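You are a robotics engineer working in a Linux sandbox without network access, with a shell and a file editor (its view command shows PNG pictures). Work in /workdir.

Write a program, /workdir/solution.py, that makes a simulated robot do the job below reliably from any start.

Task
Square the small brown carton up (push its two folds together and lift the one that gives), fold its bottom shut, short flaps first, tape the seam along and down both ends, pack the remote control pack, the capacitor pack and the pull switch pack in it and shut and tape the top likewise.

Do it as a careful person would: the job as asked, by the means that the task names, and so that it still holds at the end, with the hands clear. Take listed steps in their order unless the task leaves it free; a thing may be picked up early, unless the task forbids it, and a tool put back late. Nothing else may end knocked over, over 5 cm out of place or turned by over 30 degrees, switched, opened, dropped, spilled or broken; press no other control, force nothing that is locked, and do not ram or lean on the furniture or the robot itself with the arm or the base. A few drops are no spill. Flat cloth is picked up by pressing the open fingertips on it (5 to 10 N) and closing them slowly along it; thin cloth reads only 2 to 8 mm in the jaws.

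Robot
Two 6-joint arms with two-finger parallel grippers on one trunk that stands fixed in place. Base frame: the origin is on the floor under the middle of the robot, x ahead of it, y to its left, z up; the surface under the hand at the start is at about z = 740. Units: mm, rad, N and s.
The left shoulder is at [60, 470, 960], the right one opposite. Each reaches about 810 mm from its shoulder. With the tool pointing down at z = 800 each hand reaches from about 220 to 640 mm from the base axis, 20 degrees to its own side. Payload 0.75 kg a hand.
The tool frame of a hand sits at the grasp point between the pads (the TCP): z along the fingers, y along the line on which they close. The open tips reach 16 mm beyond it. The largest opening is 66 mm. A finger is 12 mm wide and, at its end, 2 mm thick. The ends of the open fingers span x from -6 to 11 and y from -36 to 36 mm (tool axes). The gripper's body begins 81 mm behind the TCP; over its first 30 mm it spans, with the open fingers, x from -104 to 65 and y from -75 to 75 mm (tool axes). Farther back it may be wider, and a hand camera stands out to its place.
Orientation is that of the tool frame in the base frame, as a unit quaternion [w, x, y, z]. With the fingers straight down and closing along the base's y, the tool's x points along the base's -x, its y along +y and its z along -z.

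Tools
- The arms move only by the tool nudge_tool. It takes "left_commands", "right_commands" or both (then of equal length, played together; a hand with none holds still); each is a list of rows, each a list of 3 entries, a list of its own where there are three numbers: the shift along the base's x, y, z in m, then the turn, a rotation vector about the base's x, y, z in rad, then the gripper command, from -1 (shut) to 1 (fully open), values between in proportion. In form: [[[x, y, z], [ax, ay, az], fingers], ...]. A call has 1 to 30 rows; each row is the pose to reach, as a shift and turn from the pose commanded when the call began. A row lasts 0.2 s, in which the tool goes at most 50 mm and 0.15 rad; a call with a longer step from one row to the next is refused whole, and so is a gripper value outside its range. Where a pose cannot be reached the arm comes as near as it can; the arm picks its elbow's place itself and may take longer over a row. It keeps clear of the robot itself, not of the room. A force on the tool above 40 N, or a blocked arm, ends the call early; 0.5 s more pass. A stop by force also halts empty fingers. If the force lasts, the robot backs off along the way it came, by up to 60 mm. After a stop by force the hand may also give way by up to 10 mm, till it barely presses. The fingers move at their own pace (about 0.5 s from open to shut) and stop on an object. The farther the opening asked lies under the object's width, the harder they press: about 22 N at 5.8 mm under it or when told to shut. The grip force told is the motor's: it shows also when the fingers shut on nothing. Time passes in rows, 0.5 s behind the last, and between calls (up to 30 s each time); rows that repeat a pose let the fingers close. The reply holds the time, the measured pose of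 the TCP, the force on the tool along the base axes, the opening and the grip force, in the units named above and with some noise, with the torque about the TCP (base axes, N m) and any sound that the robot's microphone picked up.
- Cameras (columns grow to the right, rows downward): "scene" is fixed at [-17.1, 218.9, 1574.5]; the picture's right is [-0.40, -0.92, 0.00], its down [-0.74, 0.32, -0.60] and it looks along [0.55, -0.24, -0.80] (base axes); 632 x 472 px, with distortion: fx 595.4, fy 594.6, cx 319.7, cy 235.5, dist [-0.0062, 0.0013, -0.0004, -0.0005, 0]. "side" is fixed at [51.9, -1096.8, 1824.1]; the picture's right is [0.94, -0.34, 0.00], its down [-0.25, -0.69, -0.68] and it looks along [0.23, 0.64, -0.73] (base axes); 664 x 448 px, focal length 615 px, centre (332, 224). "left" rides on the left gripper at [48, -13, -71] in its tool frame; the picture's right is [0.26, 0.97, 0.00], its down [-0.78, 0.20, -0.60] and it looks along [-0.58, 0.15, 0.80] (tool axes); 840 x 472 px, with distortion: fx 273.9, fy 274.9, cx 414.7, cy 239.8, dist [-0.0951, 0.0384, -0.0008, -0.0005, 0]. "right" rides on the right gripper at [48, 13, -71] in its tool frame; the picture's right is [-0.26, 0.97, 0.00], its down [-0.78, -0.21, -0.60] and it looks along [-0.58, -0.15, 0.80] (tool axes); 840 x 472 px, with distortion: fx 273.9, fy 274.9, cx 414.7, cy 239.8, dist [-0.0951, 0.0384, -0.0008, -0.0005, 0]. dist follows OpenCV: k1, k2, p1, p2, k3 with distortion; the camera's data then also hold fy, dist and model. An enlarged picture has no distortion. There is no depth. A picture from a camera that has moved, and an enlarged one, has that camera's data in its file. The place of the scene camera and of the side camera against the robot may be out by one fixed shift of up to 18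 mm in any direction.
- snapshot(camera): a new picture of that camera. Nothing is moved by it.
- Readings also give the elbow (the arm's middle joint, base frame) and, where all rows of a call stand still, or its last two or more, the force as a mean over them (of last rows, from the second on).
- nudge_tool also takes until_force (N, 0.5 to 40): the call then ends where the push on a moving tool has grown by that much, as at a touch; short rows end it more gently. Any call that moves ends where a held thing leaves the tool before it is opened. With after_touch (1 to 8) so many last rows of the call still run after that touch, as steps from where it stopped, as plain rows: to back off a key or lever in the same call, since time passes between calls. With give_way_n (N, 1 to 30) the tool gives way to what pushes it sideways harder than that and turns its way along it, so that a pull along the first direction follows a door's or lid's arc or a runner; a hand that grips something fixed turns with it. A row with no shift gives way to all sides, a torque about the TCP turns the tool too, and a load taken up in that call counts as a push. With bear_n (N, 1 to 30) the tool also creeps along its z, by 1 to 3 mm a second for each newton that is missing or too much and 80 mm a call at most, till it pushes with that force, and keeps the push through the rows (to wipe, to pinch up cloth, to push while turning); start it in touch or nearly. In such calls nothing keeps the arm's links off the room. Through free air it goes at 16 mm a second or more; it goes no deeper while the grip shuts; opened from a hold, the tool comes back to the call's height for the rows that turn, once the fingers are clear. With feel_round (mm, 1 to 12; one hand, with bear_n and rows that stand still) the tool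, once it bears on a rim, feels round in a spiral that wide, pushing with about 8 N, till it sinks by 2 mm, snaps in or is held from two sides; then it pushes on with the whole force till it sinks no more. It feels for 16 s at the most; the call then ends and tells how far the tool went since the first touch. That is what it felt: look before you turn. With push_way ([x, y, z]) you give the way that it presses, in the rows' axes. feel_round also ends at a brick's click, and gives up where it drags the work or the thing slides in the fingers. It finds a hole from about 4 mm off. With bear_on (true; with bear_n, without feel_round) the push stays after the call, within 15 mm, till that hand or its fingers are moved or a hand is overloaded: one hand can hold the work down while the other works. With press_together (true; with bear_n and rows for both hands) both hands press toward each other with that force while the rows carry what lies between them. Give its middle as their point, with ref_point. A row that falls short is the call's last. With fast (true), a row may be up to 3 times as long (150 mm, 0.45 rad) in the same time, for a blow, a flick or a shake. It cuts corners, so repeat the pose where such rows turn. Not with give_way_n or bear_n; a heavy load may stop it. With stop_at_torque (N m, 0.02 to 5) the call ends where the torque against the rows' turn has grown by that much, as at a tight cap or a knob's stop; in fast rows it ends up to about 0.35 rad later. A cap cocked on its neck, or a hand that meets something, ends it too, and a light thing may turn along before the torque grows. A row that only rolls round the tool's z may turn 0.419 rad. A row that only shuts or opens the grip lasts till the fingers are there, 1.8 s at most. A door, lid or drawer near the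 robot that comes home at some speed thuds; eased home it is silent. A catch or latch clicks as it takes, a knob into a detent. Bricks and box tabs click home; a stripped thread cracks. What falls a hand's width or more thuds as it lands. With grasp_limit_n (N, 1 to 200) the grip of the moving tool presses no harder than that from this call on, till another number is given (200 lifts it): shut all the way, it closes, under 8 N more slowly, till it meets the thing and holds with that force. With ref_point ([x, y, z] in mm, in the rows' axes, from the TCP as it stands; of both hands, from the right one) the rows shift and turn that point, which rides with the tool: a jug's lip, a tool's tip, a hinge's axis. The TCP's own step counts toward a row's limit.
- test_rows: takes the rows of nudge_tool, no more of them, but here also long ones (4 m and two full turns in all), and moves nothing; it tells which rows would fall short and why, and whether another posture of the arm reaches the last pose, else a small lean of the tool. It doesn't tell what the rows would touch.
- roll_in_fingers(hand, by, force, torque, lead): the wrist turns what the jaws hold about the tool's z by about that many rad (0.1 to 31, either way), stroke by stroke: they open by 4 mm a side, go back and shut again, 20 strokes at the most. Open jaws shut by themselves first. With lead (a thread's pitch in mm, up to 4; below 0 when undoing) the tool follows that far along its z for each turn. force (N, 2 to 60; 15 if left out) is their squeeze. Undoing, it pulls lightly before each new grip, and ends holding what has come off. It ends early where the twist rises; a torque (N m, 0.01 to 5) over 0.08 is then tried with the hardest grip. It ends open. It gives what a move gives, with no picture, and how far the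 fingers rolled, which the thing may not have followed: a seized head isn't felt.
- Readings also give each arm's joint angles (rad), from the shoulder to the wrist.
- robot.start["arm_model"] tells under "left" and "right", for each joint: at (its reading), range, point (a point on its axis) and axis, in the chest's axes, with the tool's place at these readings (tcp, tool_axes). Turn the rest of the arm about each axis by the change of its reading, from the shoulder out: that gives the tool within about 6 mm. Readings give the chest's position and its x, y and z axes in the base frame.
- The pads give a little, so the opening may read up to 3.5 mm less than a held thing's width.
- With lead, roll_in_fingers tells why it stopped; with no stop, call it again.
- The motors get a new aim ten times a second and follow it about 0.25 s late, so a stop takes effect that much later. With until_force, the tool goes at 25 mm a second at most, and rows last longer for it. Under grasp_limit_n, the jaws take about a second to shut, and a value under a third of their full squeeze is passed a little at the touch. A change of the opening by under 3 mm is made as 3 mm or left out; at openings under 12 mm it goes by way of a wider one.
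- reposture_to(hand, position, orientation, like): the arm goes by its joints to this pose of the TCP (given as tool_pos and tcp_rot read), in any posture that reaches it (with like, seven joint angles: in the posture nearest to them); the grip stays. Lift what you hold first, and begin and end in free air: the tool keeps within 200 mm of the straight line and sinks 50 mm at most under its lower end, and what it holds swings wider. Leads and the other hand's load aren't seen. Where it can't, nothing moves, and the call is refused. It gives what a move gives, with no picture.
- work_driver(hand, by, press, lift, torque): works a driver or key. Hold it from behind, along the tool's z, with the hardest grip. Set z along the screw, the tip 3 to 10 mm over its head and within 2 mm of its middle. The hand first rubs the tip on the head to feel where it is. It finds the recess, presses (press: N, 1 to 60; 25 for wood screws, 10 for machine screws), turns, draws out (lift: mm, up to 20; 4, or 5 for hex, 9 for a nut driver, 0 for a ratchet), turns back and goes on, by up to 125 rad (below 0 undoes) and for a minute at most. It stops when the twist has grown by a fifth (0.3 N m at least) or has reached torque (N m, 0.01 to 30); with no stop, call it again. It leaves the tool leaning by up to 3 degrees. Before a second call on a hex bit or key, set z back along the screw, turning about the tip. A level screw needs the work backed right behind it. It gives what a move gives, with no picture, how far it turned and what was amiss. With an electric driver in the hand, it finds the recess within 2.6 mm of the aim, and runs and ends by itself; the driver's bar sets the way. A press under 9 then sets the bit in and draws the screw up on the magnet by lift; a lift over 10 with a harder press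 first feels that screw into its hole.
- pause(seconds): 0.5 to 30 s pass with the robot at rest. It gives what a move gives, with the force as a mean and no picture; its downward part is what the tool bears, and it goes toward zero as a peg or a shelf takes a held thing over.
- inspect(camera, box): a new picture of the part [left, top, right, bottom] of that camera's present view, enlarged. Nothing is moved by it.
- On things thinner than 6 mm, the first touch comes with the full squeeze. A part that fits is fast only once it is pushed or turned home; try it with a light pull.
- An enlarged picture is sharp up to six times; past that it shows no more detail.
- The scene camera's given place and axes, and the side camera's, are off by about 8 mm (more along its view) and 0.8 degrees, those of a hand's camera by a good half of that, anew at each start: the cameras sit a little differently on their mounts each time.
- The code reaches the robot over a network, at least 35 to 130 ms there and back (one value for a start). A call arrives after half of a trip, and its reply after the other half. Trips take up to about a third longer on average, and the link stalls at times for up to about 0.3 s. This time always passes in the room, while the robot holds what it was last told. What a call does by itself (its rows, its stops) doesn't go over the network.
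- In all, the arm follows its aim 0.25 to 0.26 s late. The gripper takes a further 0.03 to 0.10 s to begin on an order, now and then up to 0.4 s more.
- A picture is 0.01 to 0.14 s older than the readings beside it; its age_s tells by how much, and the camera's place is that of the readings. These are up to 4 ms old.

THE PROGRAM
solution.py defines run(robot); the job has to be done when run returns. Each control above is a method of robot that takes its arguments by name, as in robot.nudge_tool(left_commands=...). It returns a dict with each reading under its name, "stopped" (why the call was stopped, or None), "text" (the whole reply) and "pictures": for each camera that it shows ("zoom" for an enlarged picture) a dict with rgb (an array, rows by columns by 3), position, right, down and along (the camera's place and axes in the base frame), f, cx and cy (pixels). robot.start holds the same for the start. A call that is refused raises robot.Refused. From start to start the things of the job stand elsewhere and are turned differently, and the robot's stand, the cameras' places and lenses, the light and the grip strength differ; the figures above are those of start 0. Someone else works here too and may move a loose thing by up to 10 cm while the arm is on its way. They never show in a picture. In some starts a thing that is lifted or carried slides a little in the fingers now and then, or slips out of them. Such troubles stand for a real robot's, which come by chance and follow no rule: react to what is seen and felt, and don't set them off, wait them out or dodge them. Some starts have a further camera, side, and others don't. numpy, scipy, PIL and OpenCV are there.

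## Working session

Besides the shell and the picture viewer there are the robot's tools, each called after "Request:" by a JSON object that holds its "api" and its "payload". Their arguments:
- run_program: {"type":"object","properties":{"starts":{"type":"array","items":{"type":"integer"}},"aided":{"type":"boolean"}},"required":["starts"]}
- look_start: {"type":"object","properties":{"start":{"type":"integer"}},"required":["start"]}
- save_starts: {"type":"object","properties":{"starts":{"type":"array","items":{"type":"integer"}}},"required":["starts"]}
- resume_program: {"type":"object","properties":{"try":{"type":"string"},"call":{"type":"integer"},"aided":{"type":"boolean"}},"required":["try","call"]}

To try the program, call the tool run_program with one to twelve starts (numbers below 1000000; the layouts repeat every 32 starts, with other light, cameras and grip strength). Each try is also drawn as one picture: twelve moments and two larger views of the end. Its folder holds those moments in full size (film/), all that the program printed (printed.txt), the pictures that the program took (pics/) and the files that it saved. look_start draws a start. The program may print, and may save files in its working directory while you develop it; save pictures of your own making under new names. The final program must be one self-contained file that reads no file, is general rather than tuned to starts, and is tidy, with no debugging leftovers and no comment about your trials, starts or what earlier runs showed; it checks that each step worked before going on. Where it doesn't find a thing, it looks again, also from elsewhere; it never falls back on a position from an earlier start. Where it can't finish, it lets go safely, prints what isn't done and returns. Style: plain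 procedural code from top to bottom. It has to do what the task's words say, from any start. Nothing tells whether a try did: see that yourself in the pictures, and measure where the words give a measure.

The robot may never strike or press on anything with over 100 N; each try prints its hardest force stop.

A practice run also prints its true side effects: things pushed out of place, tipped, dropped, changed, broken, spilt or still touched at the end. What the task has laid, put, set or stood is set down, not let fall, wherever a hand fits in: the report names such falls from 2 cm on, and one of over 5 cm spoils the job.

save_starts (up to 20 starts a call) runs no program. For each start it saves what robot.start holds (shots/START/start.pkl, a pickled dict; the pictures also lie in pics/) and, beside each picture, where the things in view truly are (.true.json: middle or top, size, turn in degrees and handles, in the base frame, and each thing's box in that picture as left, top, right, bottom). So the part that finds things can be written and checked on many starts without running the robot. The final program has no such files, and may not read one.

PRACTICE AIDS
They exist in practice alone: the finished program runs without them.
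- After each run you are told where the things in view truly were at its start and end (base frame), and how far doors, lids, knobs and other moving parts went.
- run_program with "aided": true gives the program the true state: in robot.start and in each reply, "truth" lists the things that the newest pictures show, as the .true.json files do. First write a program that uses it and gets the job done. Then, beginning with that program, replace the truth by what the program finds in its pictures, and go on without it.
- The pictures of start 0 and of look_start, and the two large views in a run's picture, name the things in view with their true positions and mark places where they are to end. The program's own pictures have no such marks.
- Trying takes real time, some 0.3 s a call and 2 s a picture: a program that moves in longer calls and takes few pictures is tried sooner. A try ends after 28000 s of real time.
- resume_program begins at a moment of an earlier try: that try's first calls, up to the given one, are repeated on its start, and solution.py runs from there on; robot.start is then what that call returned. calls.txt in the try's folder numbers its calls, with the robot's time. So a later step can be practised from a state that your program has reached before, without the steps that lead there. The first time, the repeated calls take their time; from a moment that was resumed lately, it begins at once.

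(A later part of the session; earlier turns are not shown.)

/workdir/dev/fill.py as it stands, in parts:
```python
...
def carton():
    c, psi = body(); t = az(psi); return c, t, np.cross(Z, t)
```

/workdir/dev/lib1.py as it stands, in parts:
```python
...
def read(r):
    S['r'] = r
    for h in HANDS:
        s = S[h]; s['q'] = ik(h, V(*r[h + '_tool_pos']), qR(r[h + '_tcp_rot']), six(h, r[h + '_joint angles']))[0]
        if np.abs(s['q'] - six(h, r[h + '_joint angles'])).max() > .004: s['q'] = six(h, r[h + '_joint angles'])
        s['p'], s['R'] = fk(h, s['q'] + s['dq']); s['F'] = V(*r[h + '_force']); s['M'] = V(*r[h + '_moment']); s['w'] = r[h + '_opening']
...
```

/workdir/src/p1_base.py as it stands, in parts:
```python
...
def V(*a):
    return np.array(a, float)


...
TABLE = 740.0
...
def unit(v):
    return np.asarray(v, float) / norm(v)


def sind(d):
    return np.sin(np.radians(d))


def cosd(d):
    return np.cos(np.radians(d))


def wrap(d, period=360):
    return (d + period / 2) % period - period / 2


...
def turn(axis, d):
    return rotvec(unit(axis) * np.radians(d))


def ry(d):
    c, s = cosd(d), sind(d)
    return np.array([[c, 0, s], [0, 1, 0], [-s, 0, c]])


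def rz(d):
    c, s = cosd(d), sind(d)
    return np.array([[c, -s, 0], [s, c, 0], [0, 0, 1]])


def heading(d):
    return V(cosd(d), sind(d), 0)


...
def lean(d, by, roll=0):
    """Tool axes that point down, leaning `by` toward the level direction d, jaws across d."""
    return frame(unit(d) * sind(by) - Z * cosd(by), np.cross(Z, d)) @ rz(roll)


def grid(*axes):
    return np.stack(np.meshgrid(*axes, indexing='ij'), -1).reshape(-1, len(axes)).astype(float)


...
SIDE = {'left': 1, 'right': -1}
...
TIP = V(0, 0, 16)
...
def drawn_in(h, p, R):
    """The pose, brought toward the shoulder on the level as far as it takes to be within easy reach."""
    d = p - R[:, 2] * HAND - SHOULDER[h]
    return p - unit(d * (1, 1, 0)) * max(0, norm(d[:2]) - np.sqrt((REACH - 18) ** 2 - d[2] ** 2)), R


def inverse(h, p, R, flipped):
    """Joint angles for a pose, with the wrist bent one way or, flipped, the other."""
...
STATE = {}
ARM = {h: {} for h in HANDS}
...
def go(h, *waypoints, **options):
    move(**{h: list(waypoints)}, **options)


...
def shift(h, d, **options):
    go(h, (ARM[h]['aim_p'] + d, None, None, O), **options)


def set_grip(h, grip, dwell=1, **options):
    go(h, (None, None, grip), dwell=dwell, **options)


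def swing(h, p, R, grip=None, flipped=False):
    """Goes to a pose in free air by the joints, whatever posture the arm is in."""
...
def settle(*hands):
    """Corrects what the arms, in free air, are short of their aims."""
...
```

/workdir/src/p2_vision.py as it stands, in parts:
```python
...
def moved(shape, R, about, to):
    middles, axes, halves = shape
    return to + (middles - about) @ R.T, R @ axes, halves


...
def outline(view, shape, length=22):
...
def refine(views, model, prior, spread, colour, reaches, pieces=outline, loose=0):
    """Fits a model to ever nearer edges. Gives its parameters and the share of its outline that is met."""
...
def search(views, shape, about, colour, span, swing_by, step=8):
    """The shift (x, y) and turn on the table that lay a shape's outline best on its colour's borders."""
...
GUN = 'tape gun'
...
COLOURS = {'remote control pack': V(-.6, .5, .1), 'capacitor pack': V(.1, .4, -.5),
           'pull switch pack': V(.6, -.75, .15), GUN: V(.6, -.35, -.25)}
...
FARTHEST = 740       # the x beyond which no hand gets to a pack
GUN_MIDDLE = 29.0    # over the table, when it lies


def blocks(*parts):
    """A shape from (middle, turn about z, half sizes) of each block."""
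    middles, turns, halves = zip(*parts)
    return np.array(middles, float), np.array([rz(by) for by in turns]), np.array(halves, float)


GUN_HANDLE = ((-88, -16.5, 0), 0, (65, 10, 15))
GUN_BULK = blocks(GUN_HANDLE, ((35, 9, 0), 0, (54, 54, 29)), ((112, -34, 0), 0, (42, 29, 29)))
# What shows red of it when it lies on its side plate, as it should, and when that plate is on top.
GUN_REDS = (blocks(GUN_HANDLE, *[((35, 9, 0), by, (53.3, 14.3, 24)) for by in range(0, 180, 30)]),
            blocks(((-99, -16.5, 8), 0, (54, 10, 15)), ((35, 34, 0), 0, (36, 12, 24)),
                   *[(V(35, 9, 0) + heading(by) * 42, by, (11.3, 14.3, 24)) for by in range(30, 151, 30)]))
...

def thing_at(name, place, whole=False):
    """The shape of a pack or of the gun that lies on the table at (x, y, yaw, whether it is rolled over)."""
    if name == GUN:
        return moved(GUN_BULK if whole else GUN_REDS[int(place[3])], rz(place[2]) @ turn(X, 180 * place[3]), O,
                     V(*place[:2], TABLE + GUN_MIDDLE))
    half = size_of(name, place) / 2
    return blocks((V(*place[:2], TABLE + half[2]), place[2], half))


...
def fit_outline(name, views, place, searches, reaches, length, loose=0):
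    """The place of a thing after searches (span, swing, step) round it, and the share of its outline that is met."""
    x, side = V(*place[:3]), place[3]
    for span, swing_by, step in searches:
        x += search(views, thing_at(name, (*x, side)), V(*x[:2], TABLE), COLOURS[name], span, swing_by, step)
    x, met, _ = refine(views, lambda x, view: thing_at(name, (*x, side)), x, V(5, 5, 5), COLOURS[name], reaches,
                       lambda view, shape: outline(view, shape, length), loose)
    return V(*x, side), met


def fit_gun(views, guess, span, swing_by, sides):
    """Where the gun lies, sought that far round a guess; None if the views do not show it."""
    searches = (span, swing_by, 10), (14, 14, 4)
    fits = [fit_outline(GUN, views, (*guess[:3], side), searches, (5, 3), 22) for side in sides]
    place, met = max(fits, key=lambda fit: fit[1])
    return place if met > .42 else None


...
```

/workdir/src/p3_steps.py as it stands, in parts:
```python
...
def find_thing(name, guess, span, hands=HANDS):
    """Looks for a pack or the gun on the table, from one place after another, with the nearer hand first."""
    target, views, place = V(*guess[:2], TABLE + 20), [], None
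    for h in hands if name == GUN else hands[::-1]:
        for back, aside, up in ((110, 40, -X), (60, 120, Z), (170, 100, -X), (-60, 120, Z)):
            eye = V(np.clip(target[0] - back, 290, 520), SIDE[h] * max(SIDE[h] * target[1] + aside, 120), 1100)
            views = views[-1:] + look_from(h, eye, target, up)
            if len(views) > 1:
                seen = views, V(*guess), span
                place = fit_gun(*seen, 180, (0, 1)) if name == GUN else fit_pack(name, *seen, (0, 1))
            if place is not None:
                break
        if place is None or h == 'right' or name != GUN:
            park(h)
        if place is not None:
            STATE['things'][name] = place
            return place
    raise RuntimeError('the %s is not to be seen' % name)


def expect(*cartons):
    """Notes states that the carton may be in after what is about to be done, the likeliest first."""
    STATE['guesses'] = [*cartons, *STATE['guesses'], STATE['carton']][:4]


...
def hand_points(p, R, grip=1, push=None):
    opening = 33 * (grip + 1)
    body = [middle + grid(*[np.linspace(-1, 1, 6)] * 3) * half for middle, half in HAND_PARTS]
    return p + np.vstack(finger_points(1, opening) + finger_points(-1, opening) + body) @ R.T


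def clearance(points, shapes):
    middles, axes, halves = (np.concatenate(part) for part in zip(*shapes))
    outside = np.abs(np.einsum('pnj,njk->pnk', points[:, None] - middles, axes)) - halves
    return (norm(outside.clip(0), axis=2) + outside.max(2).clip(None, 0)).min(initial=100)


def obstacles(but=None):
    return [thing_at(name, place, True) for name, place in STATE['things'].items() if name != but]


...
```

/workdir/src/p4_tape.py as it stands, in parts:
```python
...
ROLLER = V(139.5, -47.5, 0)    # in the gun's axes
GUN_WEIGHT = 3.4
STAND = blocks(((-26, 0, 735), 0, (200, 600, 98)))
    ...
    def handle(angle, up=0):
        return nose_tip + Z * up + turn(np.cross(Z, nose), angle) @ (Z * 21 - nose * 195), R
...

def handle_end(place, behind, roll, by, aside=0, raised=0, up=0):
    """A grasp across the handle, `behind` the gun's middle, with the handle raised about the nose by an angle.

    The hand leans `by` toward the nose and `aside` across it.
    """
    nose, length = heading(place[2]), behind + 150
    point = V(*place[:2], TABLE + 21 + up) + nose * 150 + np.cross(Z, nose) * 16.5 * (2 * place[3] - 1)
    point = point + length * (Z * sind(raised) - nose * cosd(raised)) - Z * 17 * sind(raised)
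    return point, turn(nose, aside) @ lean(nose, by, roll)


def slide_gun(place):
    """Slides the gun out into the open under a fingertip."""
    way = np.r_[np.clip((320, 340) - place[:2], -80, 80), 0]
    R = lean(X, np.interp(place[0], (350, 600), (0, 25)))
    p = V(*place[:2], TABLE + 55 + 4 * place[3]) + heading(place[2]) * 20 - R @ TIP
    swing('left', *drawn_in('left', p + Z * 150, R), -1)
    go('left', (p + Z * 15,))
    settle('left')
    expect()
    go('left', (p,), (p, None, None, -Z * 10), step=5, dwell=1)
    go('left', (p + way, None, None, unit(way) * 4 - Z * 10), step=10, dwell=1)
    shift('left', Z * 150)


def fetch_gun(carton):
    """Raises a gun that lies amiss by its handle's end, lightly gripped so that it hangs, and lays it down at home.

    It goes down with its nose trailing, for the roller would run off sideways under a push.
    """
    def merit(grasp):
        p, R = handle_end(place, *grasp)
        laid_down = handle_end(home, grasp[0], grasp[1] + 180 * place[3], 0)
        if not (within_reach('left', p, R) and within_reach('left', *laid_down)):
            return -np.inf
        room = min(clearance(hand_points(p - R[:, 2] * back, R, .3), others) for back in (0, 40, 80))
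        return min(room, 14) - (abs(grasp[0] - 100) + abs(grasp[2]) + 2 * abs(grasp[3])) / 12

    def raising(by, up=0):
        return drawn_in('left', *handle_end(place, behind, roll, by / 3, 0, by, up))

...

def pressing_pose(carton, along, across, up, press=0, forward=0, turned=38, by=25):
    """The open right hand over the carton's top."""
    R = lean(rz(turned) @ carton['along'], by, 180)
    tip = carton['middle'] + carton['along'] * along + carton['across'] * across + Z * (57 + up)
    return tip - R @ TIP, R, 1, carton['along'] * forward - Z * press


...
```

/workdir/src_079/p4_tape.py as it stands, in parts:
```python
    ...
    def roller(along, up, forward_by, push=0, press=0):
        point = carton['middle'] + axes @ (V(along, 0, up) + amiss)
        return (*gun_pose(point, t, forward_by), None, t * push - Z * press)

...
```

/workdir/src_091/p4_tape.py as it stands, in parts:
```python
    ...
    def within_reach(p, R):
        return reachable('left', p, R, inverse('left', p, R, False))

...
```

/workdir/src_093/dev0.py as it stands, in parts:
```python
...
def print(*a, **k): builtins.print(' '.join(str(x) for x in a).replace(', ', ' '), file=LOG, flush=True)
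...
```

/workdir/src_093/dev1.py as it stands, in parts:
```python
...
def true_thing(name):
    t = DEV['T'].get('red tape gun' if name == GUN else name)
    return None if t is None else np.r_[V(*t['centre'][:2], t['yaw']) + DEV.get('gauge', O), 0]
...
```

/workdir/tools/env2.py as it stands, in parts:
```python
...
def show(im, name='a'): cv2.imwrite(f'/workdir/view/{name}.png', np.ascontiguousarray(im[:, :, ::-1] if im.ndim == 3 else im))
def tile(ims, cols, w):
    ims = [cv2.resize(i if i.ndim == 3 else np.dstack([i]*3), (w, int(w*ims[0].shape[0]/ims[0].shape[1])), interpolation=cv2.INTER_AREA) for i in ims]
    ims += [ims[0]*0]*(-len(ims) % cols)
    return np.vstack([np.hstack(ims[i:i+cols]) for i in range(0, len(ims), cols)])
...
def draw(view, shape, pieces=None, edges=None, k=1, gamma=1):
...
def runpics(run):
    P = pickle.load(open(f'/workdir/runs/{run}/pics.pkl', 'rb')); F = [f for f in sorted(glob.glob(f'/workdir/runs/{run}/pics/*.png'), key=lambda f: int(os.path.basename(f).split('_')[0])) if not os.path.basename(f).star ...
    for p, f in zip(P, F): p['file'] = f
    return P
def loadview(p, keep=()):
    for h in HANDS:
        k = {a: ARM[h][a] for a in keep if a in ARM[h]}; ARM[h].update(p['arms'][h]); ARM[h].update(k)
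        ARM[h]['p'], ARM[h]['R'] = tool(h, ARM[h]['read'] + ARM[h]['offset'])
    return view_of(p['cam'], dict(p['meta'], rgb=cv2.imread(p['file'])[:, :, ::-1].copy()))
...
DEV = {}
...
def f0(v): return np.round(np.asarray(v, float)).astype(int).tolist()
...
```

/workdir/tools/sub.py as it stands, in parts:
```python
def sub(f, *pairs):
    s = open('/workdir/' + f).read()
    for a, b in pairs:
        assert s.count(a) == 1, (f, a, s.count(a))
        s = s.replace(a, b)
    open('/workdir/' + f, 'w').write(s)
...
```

```bash
cd /workdir && python3 - <<'EOF'
exec(open('/workdir/tools/sub.py').read())
sub('src/p2_vision.py',
("GUN_MIDDLE = 29.0    # over the table, when it lies\n",
'''# How the gun can rest, as its axes and its middle's height: on its side plate, as it should, with that
# plate on top, and on edge, on its roll and roller.
GUN_RESTS = (np.eye(3), 29), (turn(X, 180), 29), (ry(49) @ turn(X, -90), 86.4)
ROLLED_OVER, ON_EDGE = 1, 2
'''),
('''GUN_BULK = blocks(GUN_HANDLE, ((35, 9, 0), 0, (54, 54, 29)), ((112, -34, 0), 0, (42, 29, 29)))
# What shows red of it when it lies on its side plate, as it should, and when that plate is on top.
''','''GUN_BULK = blocks(GUN_HANDLE, ((112, -34, 0), 0, (42, 29, 29)),
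                  *[((35, 9, 0), by, (54, 23, 29)) for by in range(0, 180, 45)])
# What shows red of it, and what does when the plate is on top.
'''),
('''def thing_at(name, place, whole=False):
    """The shape of a pack or of the gun that lies on the table at (x, y, yaw, whether it is rolled over)."""
    if name == GUN:
        return moved(GUN_BULK if whole else GUN_REDS[int(place[3])], rz(place[2]) @ turn(X, 180 * place[3]), O,
                     V(*place[:2], TABLE + GUN_MIDDLE))
''','''def gun_frame(place):
    axes, height = GUN_RESTS[int(place[3])]
    return V(*place[:2], TABLE + height), rz(place[2]) @ axes


def thing_at(name, place, whole=False):
    """The shape of a pack or of the gun that is on the table at (x, y, yaw, how it rests)."""
    if name == GUN:
        middle, axes = gun_frame(place)
        return moved(GUN_BULK if whole else GUN_REDS[int(place[3] == ROLLED_OVER)], axes, O, middle)
'''))
sub('src/p3_steps.py',("fit_gun(*seen, 180, (0, 1))","fit_gun(*seen, 180, (0, 1, 2))"))
s=open('src/p4_tape.py').read()
a=s.index('def handle_end('); b=s.index('def pressing_pose(')
new='''def handle_end(place, behind, roll, by, aside=0, raised=0, up=0):
    """A grasp across the handle, `behind` the gun's middle, with the handle raised about the nose by an angle.

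    The hand leans `by` toward the nose and `aside` across it. If the gun is on edge, it comes along the handle.
    """
    middle, axes = gun_frame(place)
    nose, length = axes[:, 0], behind + 150
    if place[3] == ON_EDGE:
        return middle + axes @ V(-behind, -16.5, 0), axes @ rz(aside) @ ry(90 + by) @ rz(roll)
    point = middle + axes @ V(150, -16.5, 0) + Z * (up - 8 - 17 * sind(raised))
    return point + length * (Z * sind(raised) - nose * cosd(raised)), turn(nose, aside) @ lean(nose, by, roll)


def slide_gun(place):
    """Slides the gun out into the open under a fingertip; one that is on edge is laid over, away from the robot."""
    middle, axes = gun_frame(place)
    R = lean(X, np.interp(place[0], (350, 600), (0, 25)))
    if place[3] == ON_EDGE:
        way = axes[:, 2] * np.copysign(110, axes[0, 2])
        p, push = middle + axes[:, 0] * 20 + Z * 15 - way / 2 - R @ TIP, O
    else:
        way = np.r_[np.clip((320, 340) - place[:2], -80, 80), 0]
        p, push = middle + axes[:, 0] * 20 + Z * (26 + 4 * place[3]) - R @ TIP, unit(way) * 4 - Z * 10
    swing('left', *drawn_in('left', p + Z * 150, R), -1)
    go('left', (p + Z * 15,))
    settle('left')
    expect()
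    go('left', (p,), (p, None, None, push * Z), step=5, dwell=1)
    go('left', (p + way, None, None, push), step=10, dwell=1)
    shift('left', Z * 150)


def fetch_gun(carton):
    """Raises a gun that is amiss by its handle's end, lightly gripped so that it hangs, and lays it down at home.

    It goes down with its nose trailing, for the roller would run off sideways under a push.
    """
    def merit(grasp):
        p, R = handle_end(place, *grasp)
        laid_down = handle_end(home, grasp[0], grasp[1] + 180 * rolled, 0)
        if not all(within_reach('left', *pose) for pose in ((p, R), (p - R[:, 2] * 60, R), laid_down)):
            return -np.inf
        room = min(clearance(hand_points(p - R[:, 2] * back, R, .3), others) for back in (0, 40, 80))
        return min(room, 14) - (abs(grasp[0] - 100) + abs(grasp[2]) + 2 * abs(grasp[3])) / 12

    def raising(by, up=0):
        if place[3] == ON_EDGE:
            about, lifted = middle + axes @ ROLLER, turn(axes[:, 2], by / 2)
            return drawn_in('left', about + lifted @ (p - about) + Z * up, lifted @ R)
        return drawn_in('left', *handle_end(place, behind, roll, by / 3, 0, by, up))

    def trailing(by, up=4):
        beyond, up = home + np.r_[heading(home[2]) * 1.3 * by, 0], up + 9 * (place[3] > 0)
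        return drawn_in('left', *handle_end(beyond, behind + by / 2, roll + 180 * rolled, .65 * by, 0, by, up))
    place, home = STATE['things'][GUN], STATE['gun_home']
    (middle, axes), rolled = gun_frame(place), place[3] == ROLLED_OVER
    others = obstacles(GUN) + [carton['shape'], STAND]
    grasps = grid((85, 100, 115), (0, 180), (-30, -15, 0, 15), (-28, -14, 0, 14, 28))
    grasp = behind, roll, _, _ = max(grasps, key=merit)
    if merit(grasp) < 2:
        slide_gun(place)
        return
    p, R = handle_end(place, *grasp)
    swing('left', *drawn_in('left', V(*p[:2], max(p[2] + 70, 930)) - R[:, 2] * 70, R), .3)
    go('left', (p - R[:, 2] * 60,))
    settle('left')
    go('left', (p,), step=12)
    settle('left')
    set_grip('left', -1, 2, grasp_limit_n=13)
    expect()
    if not 12 < ARM['left']['opening'] < 34:
        raise RuntimeError('the fingers missed the tape gun')
    ARM['left'].update(load=GUN_WEIGHT / 2, load_at=O)
    go('left', (p + Z * 25,), *map(raising, range(15, 76, 15)), step=15, by_joints=True)
    ARM['left'].update(load=GUN_WEIGHT)
    go('left', raising(75, 60), step=15, grasp_limit_n=200)
    go('left', trailing(70, 30), step=20, by_joints=True)
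    ARM['left'].update(load=GUN_WEIGHT / 4)
    STATE['things'][GUN] = home.copy()
    go('left', *map(trailing, range(70, -1, -10)), step=12, dwell=1, by_joints=True)
    ARM['left'].update(load=0)
    set_grip('left', .3, 2)
    shift('left', Z * 150)


'''
open('src/p4_tape.py','w').write(s[:a]+new+s[b:])
EOF
cat > /tmp/b.py <<'EOF'
exec(open('/workdir/tools/env2.py').read())
import time
P=[p for p in runpics('092_start53') if p['n']>531 and p['tag'] is None and p['cam']=='left']
for p,q in zip(P,P[1:]):
    if q['n']-p['n']>3: continue
    STATE.update(q['state']); vs=[loadview(p),loadview(q)]; DEV.update(T=q['T'],gauge=q['gauge']); t0=time.time()
    g=STATE['things'][GUN]
    print(p['n'],f0(true_thing(GUN)),[(f0(f[0]),round(f[1],2)) for f in [fit_outline(GUN,vs,(*g[:3],s),((220,180,10),(14,14,4)),(5,3),22) for s in (0,1,2)]],round(time.time()-t0))
    if p['n']>550: break
home=V(420,330,10,0)
for yaw in (45,70,90,110,135,180,-90,0):
  print('yaw',yaw)
  for y in (400,320,240,160):
    row=[]
    for x in (240,320,400,480):
        place=V(x,y,yaw,2); best=None
        for g in grid((100,),(0,180),(-30,-15,0,15),(-28,-14,0,14,28)):
            p,R=handle_end(place,*g)
            if all(within_reach('left',*q) for q in ((p,R),(p-R[:,2]*60,R),handle_end(home,100,g[1],0))):
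                c=abs(g[2])+2*abs(g[3])
                if best is None or c<best[0]: best=(c,*g[1:],round(np.degrees(inverse('left',p,R,False)[4])))
        row.append(None if best is None else f0(best[1:]))
    print('  ',y,row)
EOF
python3 /tmp/b.py
```

```text
550 [380, 183, 79, 0] [([406, 212, -101, 0], np.float64(0.22)), ([372, 217, 100, 1], np.float64(0.16)), ([377, 157, -82, 2], np.float64(0.19))] 2
552 [380, 183, 79, 0] [([405, 211, -102, 0], np.float64(0.23)), ([372, 214, 100, 1], np.float64(0.17)), ([374, 173, -70, 2], np.float64(0.18))] 3
yaw 45
   400 [[0, 0, 0, 75], [0, 0, 0, 66], [0, 0, 0, 60], [0, 0, 0, 57]]
   320 [[0, 0, 0, 78], [0, 0, 0, 72], [0, 0, 0, 68], [0, 0, 0, 65]]
   240 [[0, 0, 0, 83], [0, 0, 0, 79], [0, 0, 0, 75], [0, 0, 0, 74]]
   160 [[0, 0, 0, 90], [0, 0, 0, 87], [0, 0, 0, 85], [0, 0, 0, 85]]
yaw 70
   400 [[0, 0, 0, 81], [0, 0, 0, 77], [0, 0, 0, 76], [0, 0, 0, 76]]
   320 [[0, 0, 0, 86], [0, 0, 0, 84], [0, 0, 0, 84], [0, 0, 0, 85]]
   240 [[0, 0, 0, 94], [0, 0, 0, 93], [0, 0, 0, 93], [0, 0, 0, 96]]
   160 [[0, 0, 0, 103], [0, 0, 0, 103], [0, 15, 0, 89], [0, 15, 0, 91]]
yaw 90
   400 [[0, 0, 0, 86], [0, 0, 0, 86], [0, 0, 0, 87], [0, 0, 0, 91]]
   320 [[0, 0, 0, 92], [0, 0, 0, 93], [0, 0, 0, 96], [0, 0, 0, 102]]
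   240 [[0, 0, 0, 100], [0, 0, 0, 103], [0, 0, 0, 107], [0, 15, 0, 98]]
   160 [[0, 15, 0, 104], [0, 15, 0, 105], [0, 15, 14, 93], [0, 15, 28, 83]]
yaw 110
   400 [[0, 0, 0, 91], [0, 0, 0, 93], [0, 0, 0, 98], [0, 0, 0, 106]]
   320 [[0, 0, 0, 97], [0, 0, 0, 101], [0, 0, 0, 107], [0, 15, 0, 103]]
   240 [[0, 0, 0, 105], [0, 0, 0, 110], [0, 15, 0, 108], [0, 15, 28, 83]]
   160 [[0, 0, 14, 100], [0, 0, 14, 106], [0, 0, 28, 97], None]
yaw 135
   400 [[0, 0, 0, 95], [0, 0, 0, 100], [0, 0, 0, 109], [0, 15, 14, 95]]
   320 [[0, 0, 0, 100], [0, 0, 0, 106], [0, 15, 0, 111], [0, 0, 28, 94]]
   240 [[0, 0, 0, 106], [0, 0, 14, 98], [0, 15, 14, 105], None]
   160 [[0, 0, 14, 99], [0, -15, 14, 107], None, None]
yaw 180
   400 [[0, 0, 0, 95], [0, 0, 0, 103], [0, -15, 0, 111], [0, 0, 28, 92]]
   320 [[0, 0, 0, 95], [0, 0, 0, 104], [0, -15, 0, 110], [0, 0, 28, 95]]
   240 [[0, 0, 0, 96], [0, 0, 0, 106], [0, 0, 14, 103], [0, -15, 28, 90]]
   160 [[0, 0, 0, 98], [0, 0, 0, 110], [0, -30, 0, 99], [0, -30, 28, 82]]
yaw -90
   400 [[0, 0, 0, 76], [0, 0, 0, 73], [0, 0, 0, 74], [0, 0, 0, 77]]
   320 [[0, 0, 0, 66], [0, 0, 0, 64], [0, 0, 0, 66], [0, 0, 0, 70]]
   240 [[0, 0, 0, 51], [0, 0, 0, 54], [0, 0, 0, 58], [0, 0, 0, 63]]
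   160 [[0, 0, 0, 38], [0, 0, 0, 45], [0, 0, 0, 51], [0, 0, 0, 58]]
yaw 0
   400 [[0, 0, 0, 74], [0, 0, 0, 35], [0, 0, 0, 19], [0, 0, 0, 13]]
   320 [[0, 0, 0, 62], [0, 0, 0, 44], [180, 0, 0, 31], [0, 0, 0, 24]]
   240 [[0, 0, 0, 60], [0, 0, 0, 49], [180, 0, 0, 39], [180, 0, 0, 33]]
   160 [[0, 0, 0, 62], [0, 0, 0, 53], [0, 0, 0, 46], [180, 0, 0, 41]]
```

```bash
cd /workdir && cat > /tmp/b.py <<'EOF'
exec(open('/workdir/tools/env2.py').read())
P=[p for p in runpics('092_start53') if p['n']>531]
print([(p['n'],p['cam'],p['tag']) for p in P][:14])
ims=[]
for p in P[:8]:
    STATE.update(p['state']); v=loadview(p); DEV.update(T=p['T'],gauge=p['gauge'])
    t=true_thing(GUN); t[3]=2
    print(p['n'],f0(t),f0(STATE['things'][GUN]),p['T']['red tape gun']['handles'],f0(gun_frame(t)[0]+gun_frame(t)[1]@V(-93.6,-16.5,0)))
    ims.append(draw(v,thing_at(GUN,t)))
show(tile(ims,2,800))
EOF
python3 /tmp/b.py
```

```text
[(542, 'left', 'carton'), (544, 'right', 'carton'), (546, 'left', None), (548, 'right', None), (550, 'left', None), (552, 'left', None), (554, 'left', None), (556, 'left', None), (558, 'right', None), (560, 'right', None)]
542 [380, 183, 79, 2] [388, 253, 0, 0] [[367.0, 132.0, 908.0]] [371, 135, 908]
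544 [380, 183, 79, 2] [388, 253, 0, 0] [[367.0, 132.0, 908.0]] [371, 135, 908]
546 [380, 183, 79, 2] [388, 253, 0, 0] [[367.0, 132.0, 908.0]] [371, 135, 908]
548 [380, 183, 79, 2] [388, 253, 0, 0] [[367.0, 132.0, 908.0]] [371, 135, 908]
550 [380, 183, 79, 2] [388, 253, 0, 0] [[367.0, 132.0, 908.0]] [371, 135, 908]
552 [380, 183, 79, 2] [388, 253, 0, 0] [[367.0, 132.0, 908.0]] [371, 135, 908]
554 [380, 183, 79, 2] [388, 253, 0, 0] [[367.0, 132.0, 908.0]] [371, 135, 908]
556 [380, 183, 79, 2] [388, 253, 0, 0] [[367.0, 132.0, 908.0]] [371, 135, 908]
```

View /workdir/view/a.png

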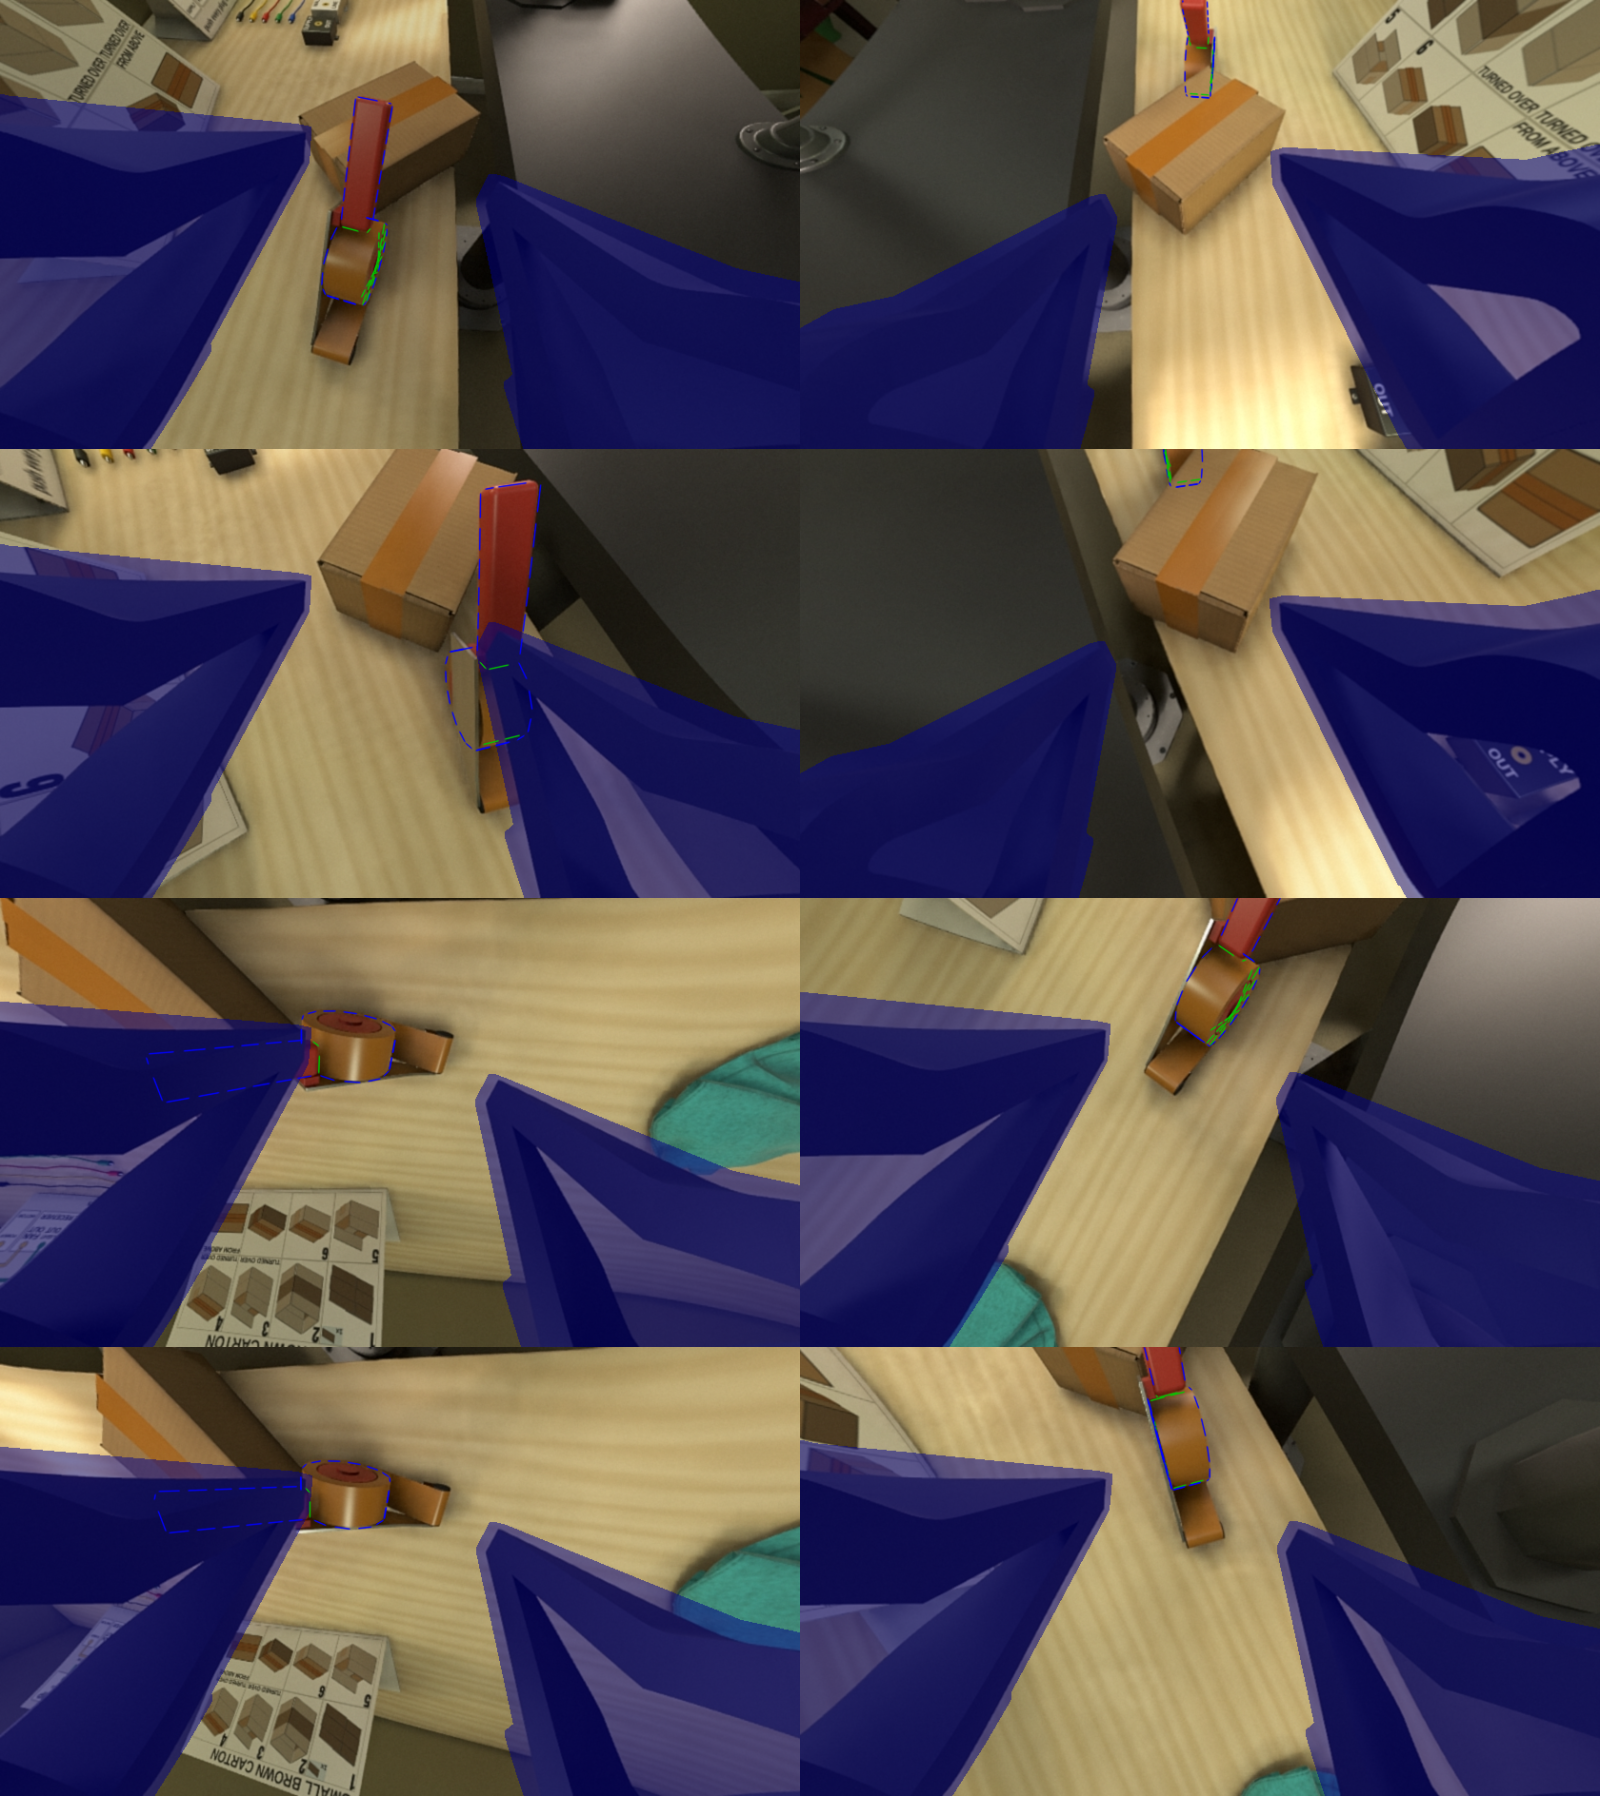

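```bash
cd /workdir && python3 - <<'EOF'
exec(open('/workdir/tools/sub.py').read())
sub('src/p2_vision.py',
('''    x, side = V(*place[:3]), place[3]
    for span, swing_by, step in searches:
        x += search(views, thing_at(name, (*x, side)), V(*x[:2], TABLE), COLOURS[name], span, swing_by, step)
    x, met, _ = refine(views, lambda x, view: thing_at(name, (*x, side)), x, V(5, 5, 5), COLOURS[name], reaches,
                       lambda view, shape: outline(view, shape, length), loose)
''','''    def rim(view, shape):
        pieces = outline(view, shape, length)
        return tuple(part[pieces[2]] for part in pieces)
    x, side, colour = V(*place[:3]), place[3], COLOURS[name]
    for span, swing_by, step in searches:
        x += search(views, thing_at(name, (*x, side)), V(*x[:2], TABLE), colour, span, swing_by, step)
    x, met, _ = refine(views, lambda x, view: thing_at(name, (*x, side)), x, V(5, 5, 5), colour, reaches, rim, loose)
'''),
("searches = (span, swing_by, 10), (14, 14, 4)","searches = (span, swing_by, 10), (min(span, 42), 14, 7), (12, 8, 4)"))
sub('src/p3_steps.py',
('''    target, views, place = V(*guess[:2], TABLE + 20), [], None
''','''    target, views, place = V(*guess[:2], TABLE + 20), [], None
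    height = 1200 if name == GUN and span > 150 else 1100
'''),
("max(SIDE[h] * target[1] + aside, 120), 1100)","max(SIDE[h] * target[1] + aside, 120), height)"))
EOF
cat > /tmp/b.py <<'EOF'
exec(open('/workdir/tools/env2.py').read())
import time
P={p['n']:p for p in runpics('092_start53')}
for a,b in ((542,546),(542,552),(542,550),(550,552),(552,554),(554,556),(542,544)):
    p,q=P[a],P[b]
    STATE.update(q['state']); vs=[loadview(p),loadview(q)]; DEV.update(T=q['T'],gauge=q['gauge']); t0=time.time()
    g=STATE['things'][GUN]
    print(a,b,f0(true_thing(GUN)),[(f0(f[0]),round(float(f[1]),2)) for f in [fit_outline(GUN,vs,(*g[:3],s),((220,180,10),(42,14,7),(12,8,4)),(5,3),22) for s in (0,1,2)]],round(time.time()-t0))
# ordinary looks for the gun
import re
n=0
for run in sorted(glob.glob('runs/09[123]*')+glob.glob('runs/08[23]*')):
    run=run.split('/')[1]; Q=[p for p in runpics(run) if p['step'] in('take_gun','back_off','fetch_gun') and p['tag'] is None and p['cam']=='left']
    out=[]
    for p,q in zip(Q,Q[1:]):
        if q['n']-p['n']>3 or q['n']-n<6 and q['n']>n or 'red tape gun' not in q['seen']: continue
        n=q['n']
        STATE.update(q['state']); vs=[loadview(p),loadview(q)]; DEV.update(T=q['T'],gauge=q['gauge']); g=STATE['things'][GUN]; t=true_thing(GUN)
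        F=[fit_outline(GUN,vs,(*g[:3],s),((130,180,10),(42,14,7),(12,8,4)),(5,3),22) for s in (0,1,2)]; b=max(F,key=lambda f:f[1])
        out.append('t%d %s %s'%(q['T']['red tape gun']['tilt'],f0(np.r_[wrap(b[0]-t)[:3],b[0][3]]),[int(f[1]*100) for f in F]))
    print(run,*out,flush=True)
EOF
python3 /tmp/b.py | sed 's/, / /g'
```

```text
542 546 [380 183 79 0] [([391 68 -85 0] 0.19) ([392 0 86 1] 0.26) ([380 183 79 2] 0.65)] 2
542 552 [380 183 79 0] [([409 43 -77 0] 0.32) ([368 215 103 1] 0.19) ([380 149 -81 2] 0.26)] 2
542 550 [380 183 79 0] [([395 218 -89 0] 0.16) ([367 236 102 1] 0.22) ([380 181 79 2] 0.61)] 2
550 552 [380 183 79 0] [([406 214 -101 0] 0.2) ([373 224 98 1] 0.16) ([374 194 -80 2] 0.26)] 2
552 554 [380 183 79 0] [([405 212 -102 0] 0.21) ([364 243 102 1] 0.4) ([376 196 -85 2] 0.14)] 2
554 556 [380 183 79 0] [([362 176 -115 0] 0.16) ([364 243 101 1] 0.26) ([394 259 79 2] 0.57)] 2
542 544 [380 183 79 0] [([375 125 -93 0] 0.14) ([339 79 66 1] 0.12) ([381 223 79 2] 0.39)] 2
082_start2 t176 [-1 1 -1 1] [9 65 24] t176 [-2 1 -1 1] [30 67 32] t176 [-2 1 -1 1] [30 68 34] t176 [-2 1 -1 1] [29 67 34] t176 [-2 1 -1 1] [30 67 33] t176 [-2 1 -1 1] [30 70 16] t176 [-2 1 -1 1] [29 70 34] t176 [-2 1 -1 1] [30 67 35] t176 [-2 1 -1 1] [30 67 34] t176 [-2 1 -1 1] [28 67 34] t176 [-2 1 -1 1] [32 67 16] t176 [-2 1 -1 1] [32 67 31] t176 [-2 1 -1 1] [30 67 34] t176 [-2 1 -1 1] [30 67 34] t176 [-2 1 -1 1] [29 67 33] t176 [-2 1 -1 1] [30 67 34] t176 [-2 1 -1 1] [29 70 35] t176 [-2 1 -1 1] [27 67 33] t176 [-2 1 -1 1] [30 70 34] t176 [-2 1 -1 1] [30 67 34] t176 [-2 1 -1 1] [30 67 33] t176 [-2 1 -1 1] [30 67 33] t176 [-2 1 -1 1] [27 67 32] t176 [-2 1 -1 1] [28 67 33] t176 [-2 1 -1 1] [30 67 17] t176 [-2 1 -1 1] [32 67 33] t176 [-2 1 -1 1] [27 67 33] t176 [-2 1 -1 1] [29 67 34] t176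 [-2 1 -1 1] [30 68 35] t176 [-2 1 -1 1] [32 67 33]
083_start2 t176 [-1 1 -1 1] [9 65 14] t176 [-4 2 -1 1] [36 59 57] t90 [17 -32 -180 2] [19 15 80]
091_start50 t0 [4 0 1 0] [83 35 24] t0 [5 0 1 0] [83 33 23]
091_start53
091_start54 t0 [2 -1 0 0] [83 32 31] t0 [1 -1 0 0] [82 29 17]
091_start74 t0 [3 2 0 0] [87 28 20] t0 [1 70 145 0] [47 30 40] t0 [4 1 2 0] [70 28 22] t0 [1 1 0 0] [73 14 25] t174 [-41 60 -40 2] [8 7 15] t176 [2 2 0 1] [28 53 33] t0 [3 3 1 0] [82 29 23]
091_start80
091_start87
092_start32
092_start34 t0 [1 1 0 0] [82 28 28] t0 [1 1 0 0] [83 30 20] t0 [1 1 0 0] [85 26 21] t0 [1 1 0 0] [82 30 16]
092_start37 t0 [1 -1 1 0] [90 23 20]
092_start38
092_start50 t0 [4 0 1 0] [83 33 21] t0 [4 -1 1 0] [83 35 19]
092_start53 t90 [-6 11 -159 2] [20 15 25]
093_start38 t0 [0 0 0 0] [81 31 26]
093_start43 t0 [2 1 0 0] [84 29 29]
093_start46
093_start47 t0 [8 -6 -1 0] [82 27 20]
093_start49
093_start51
```

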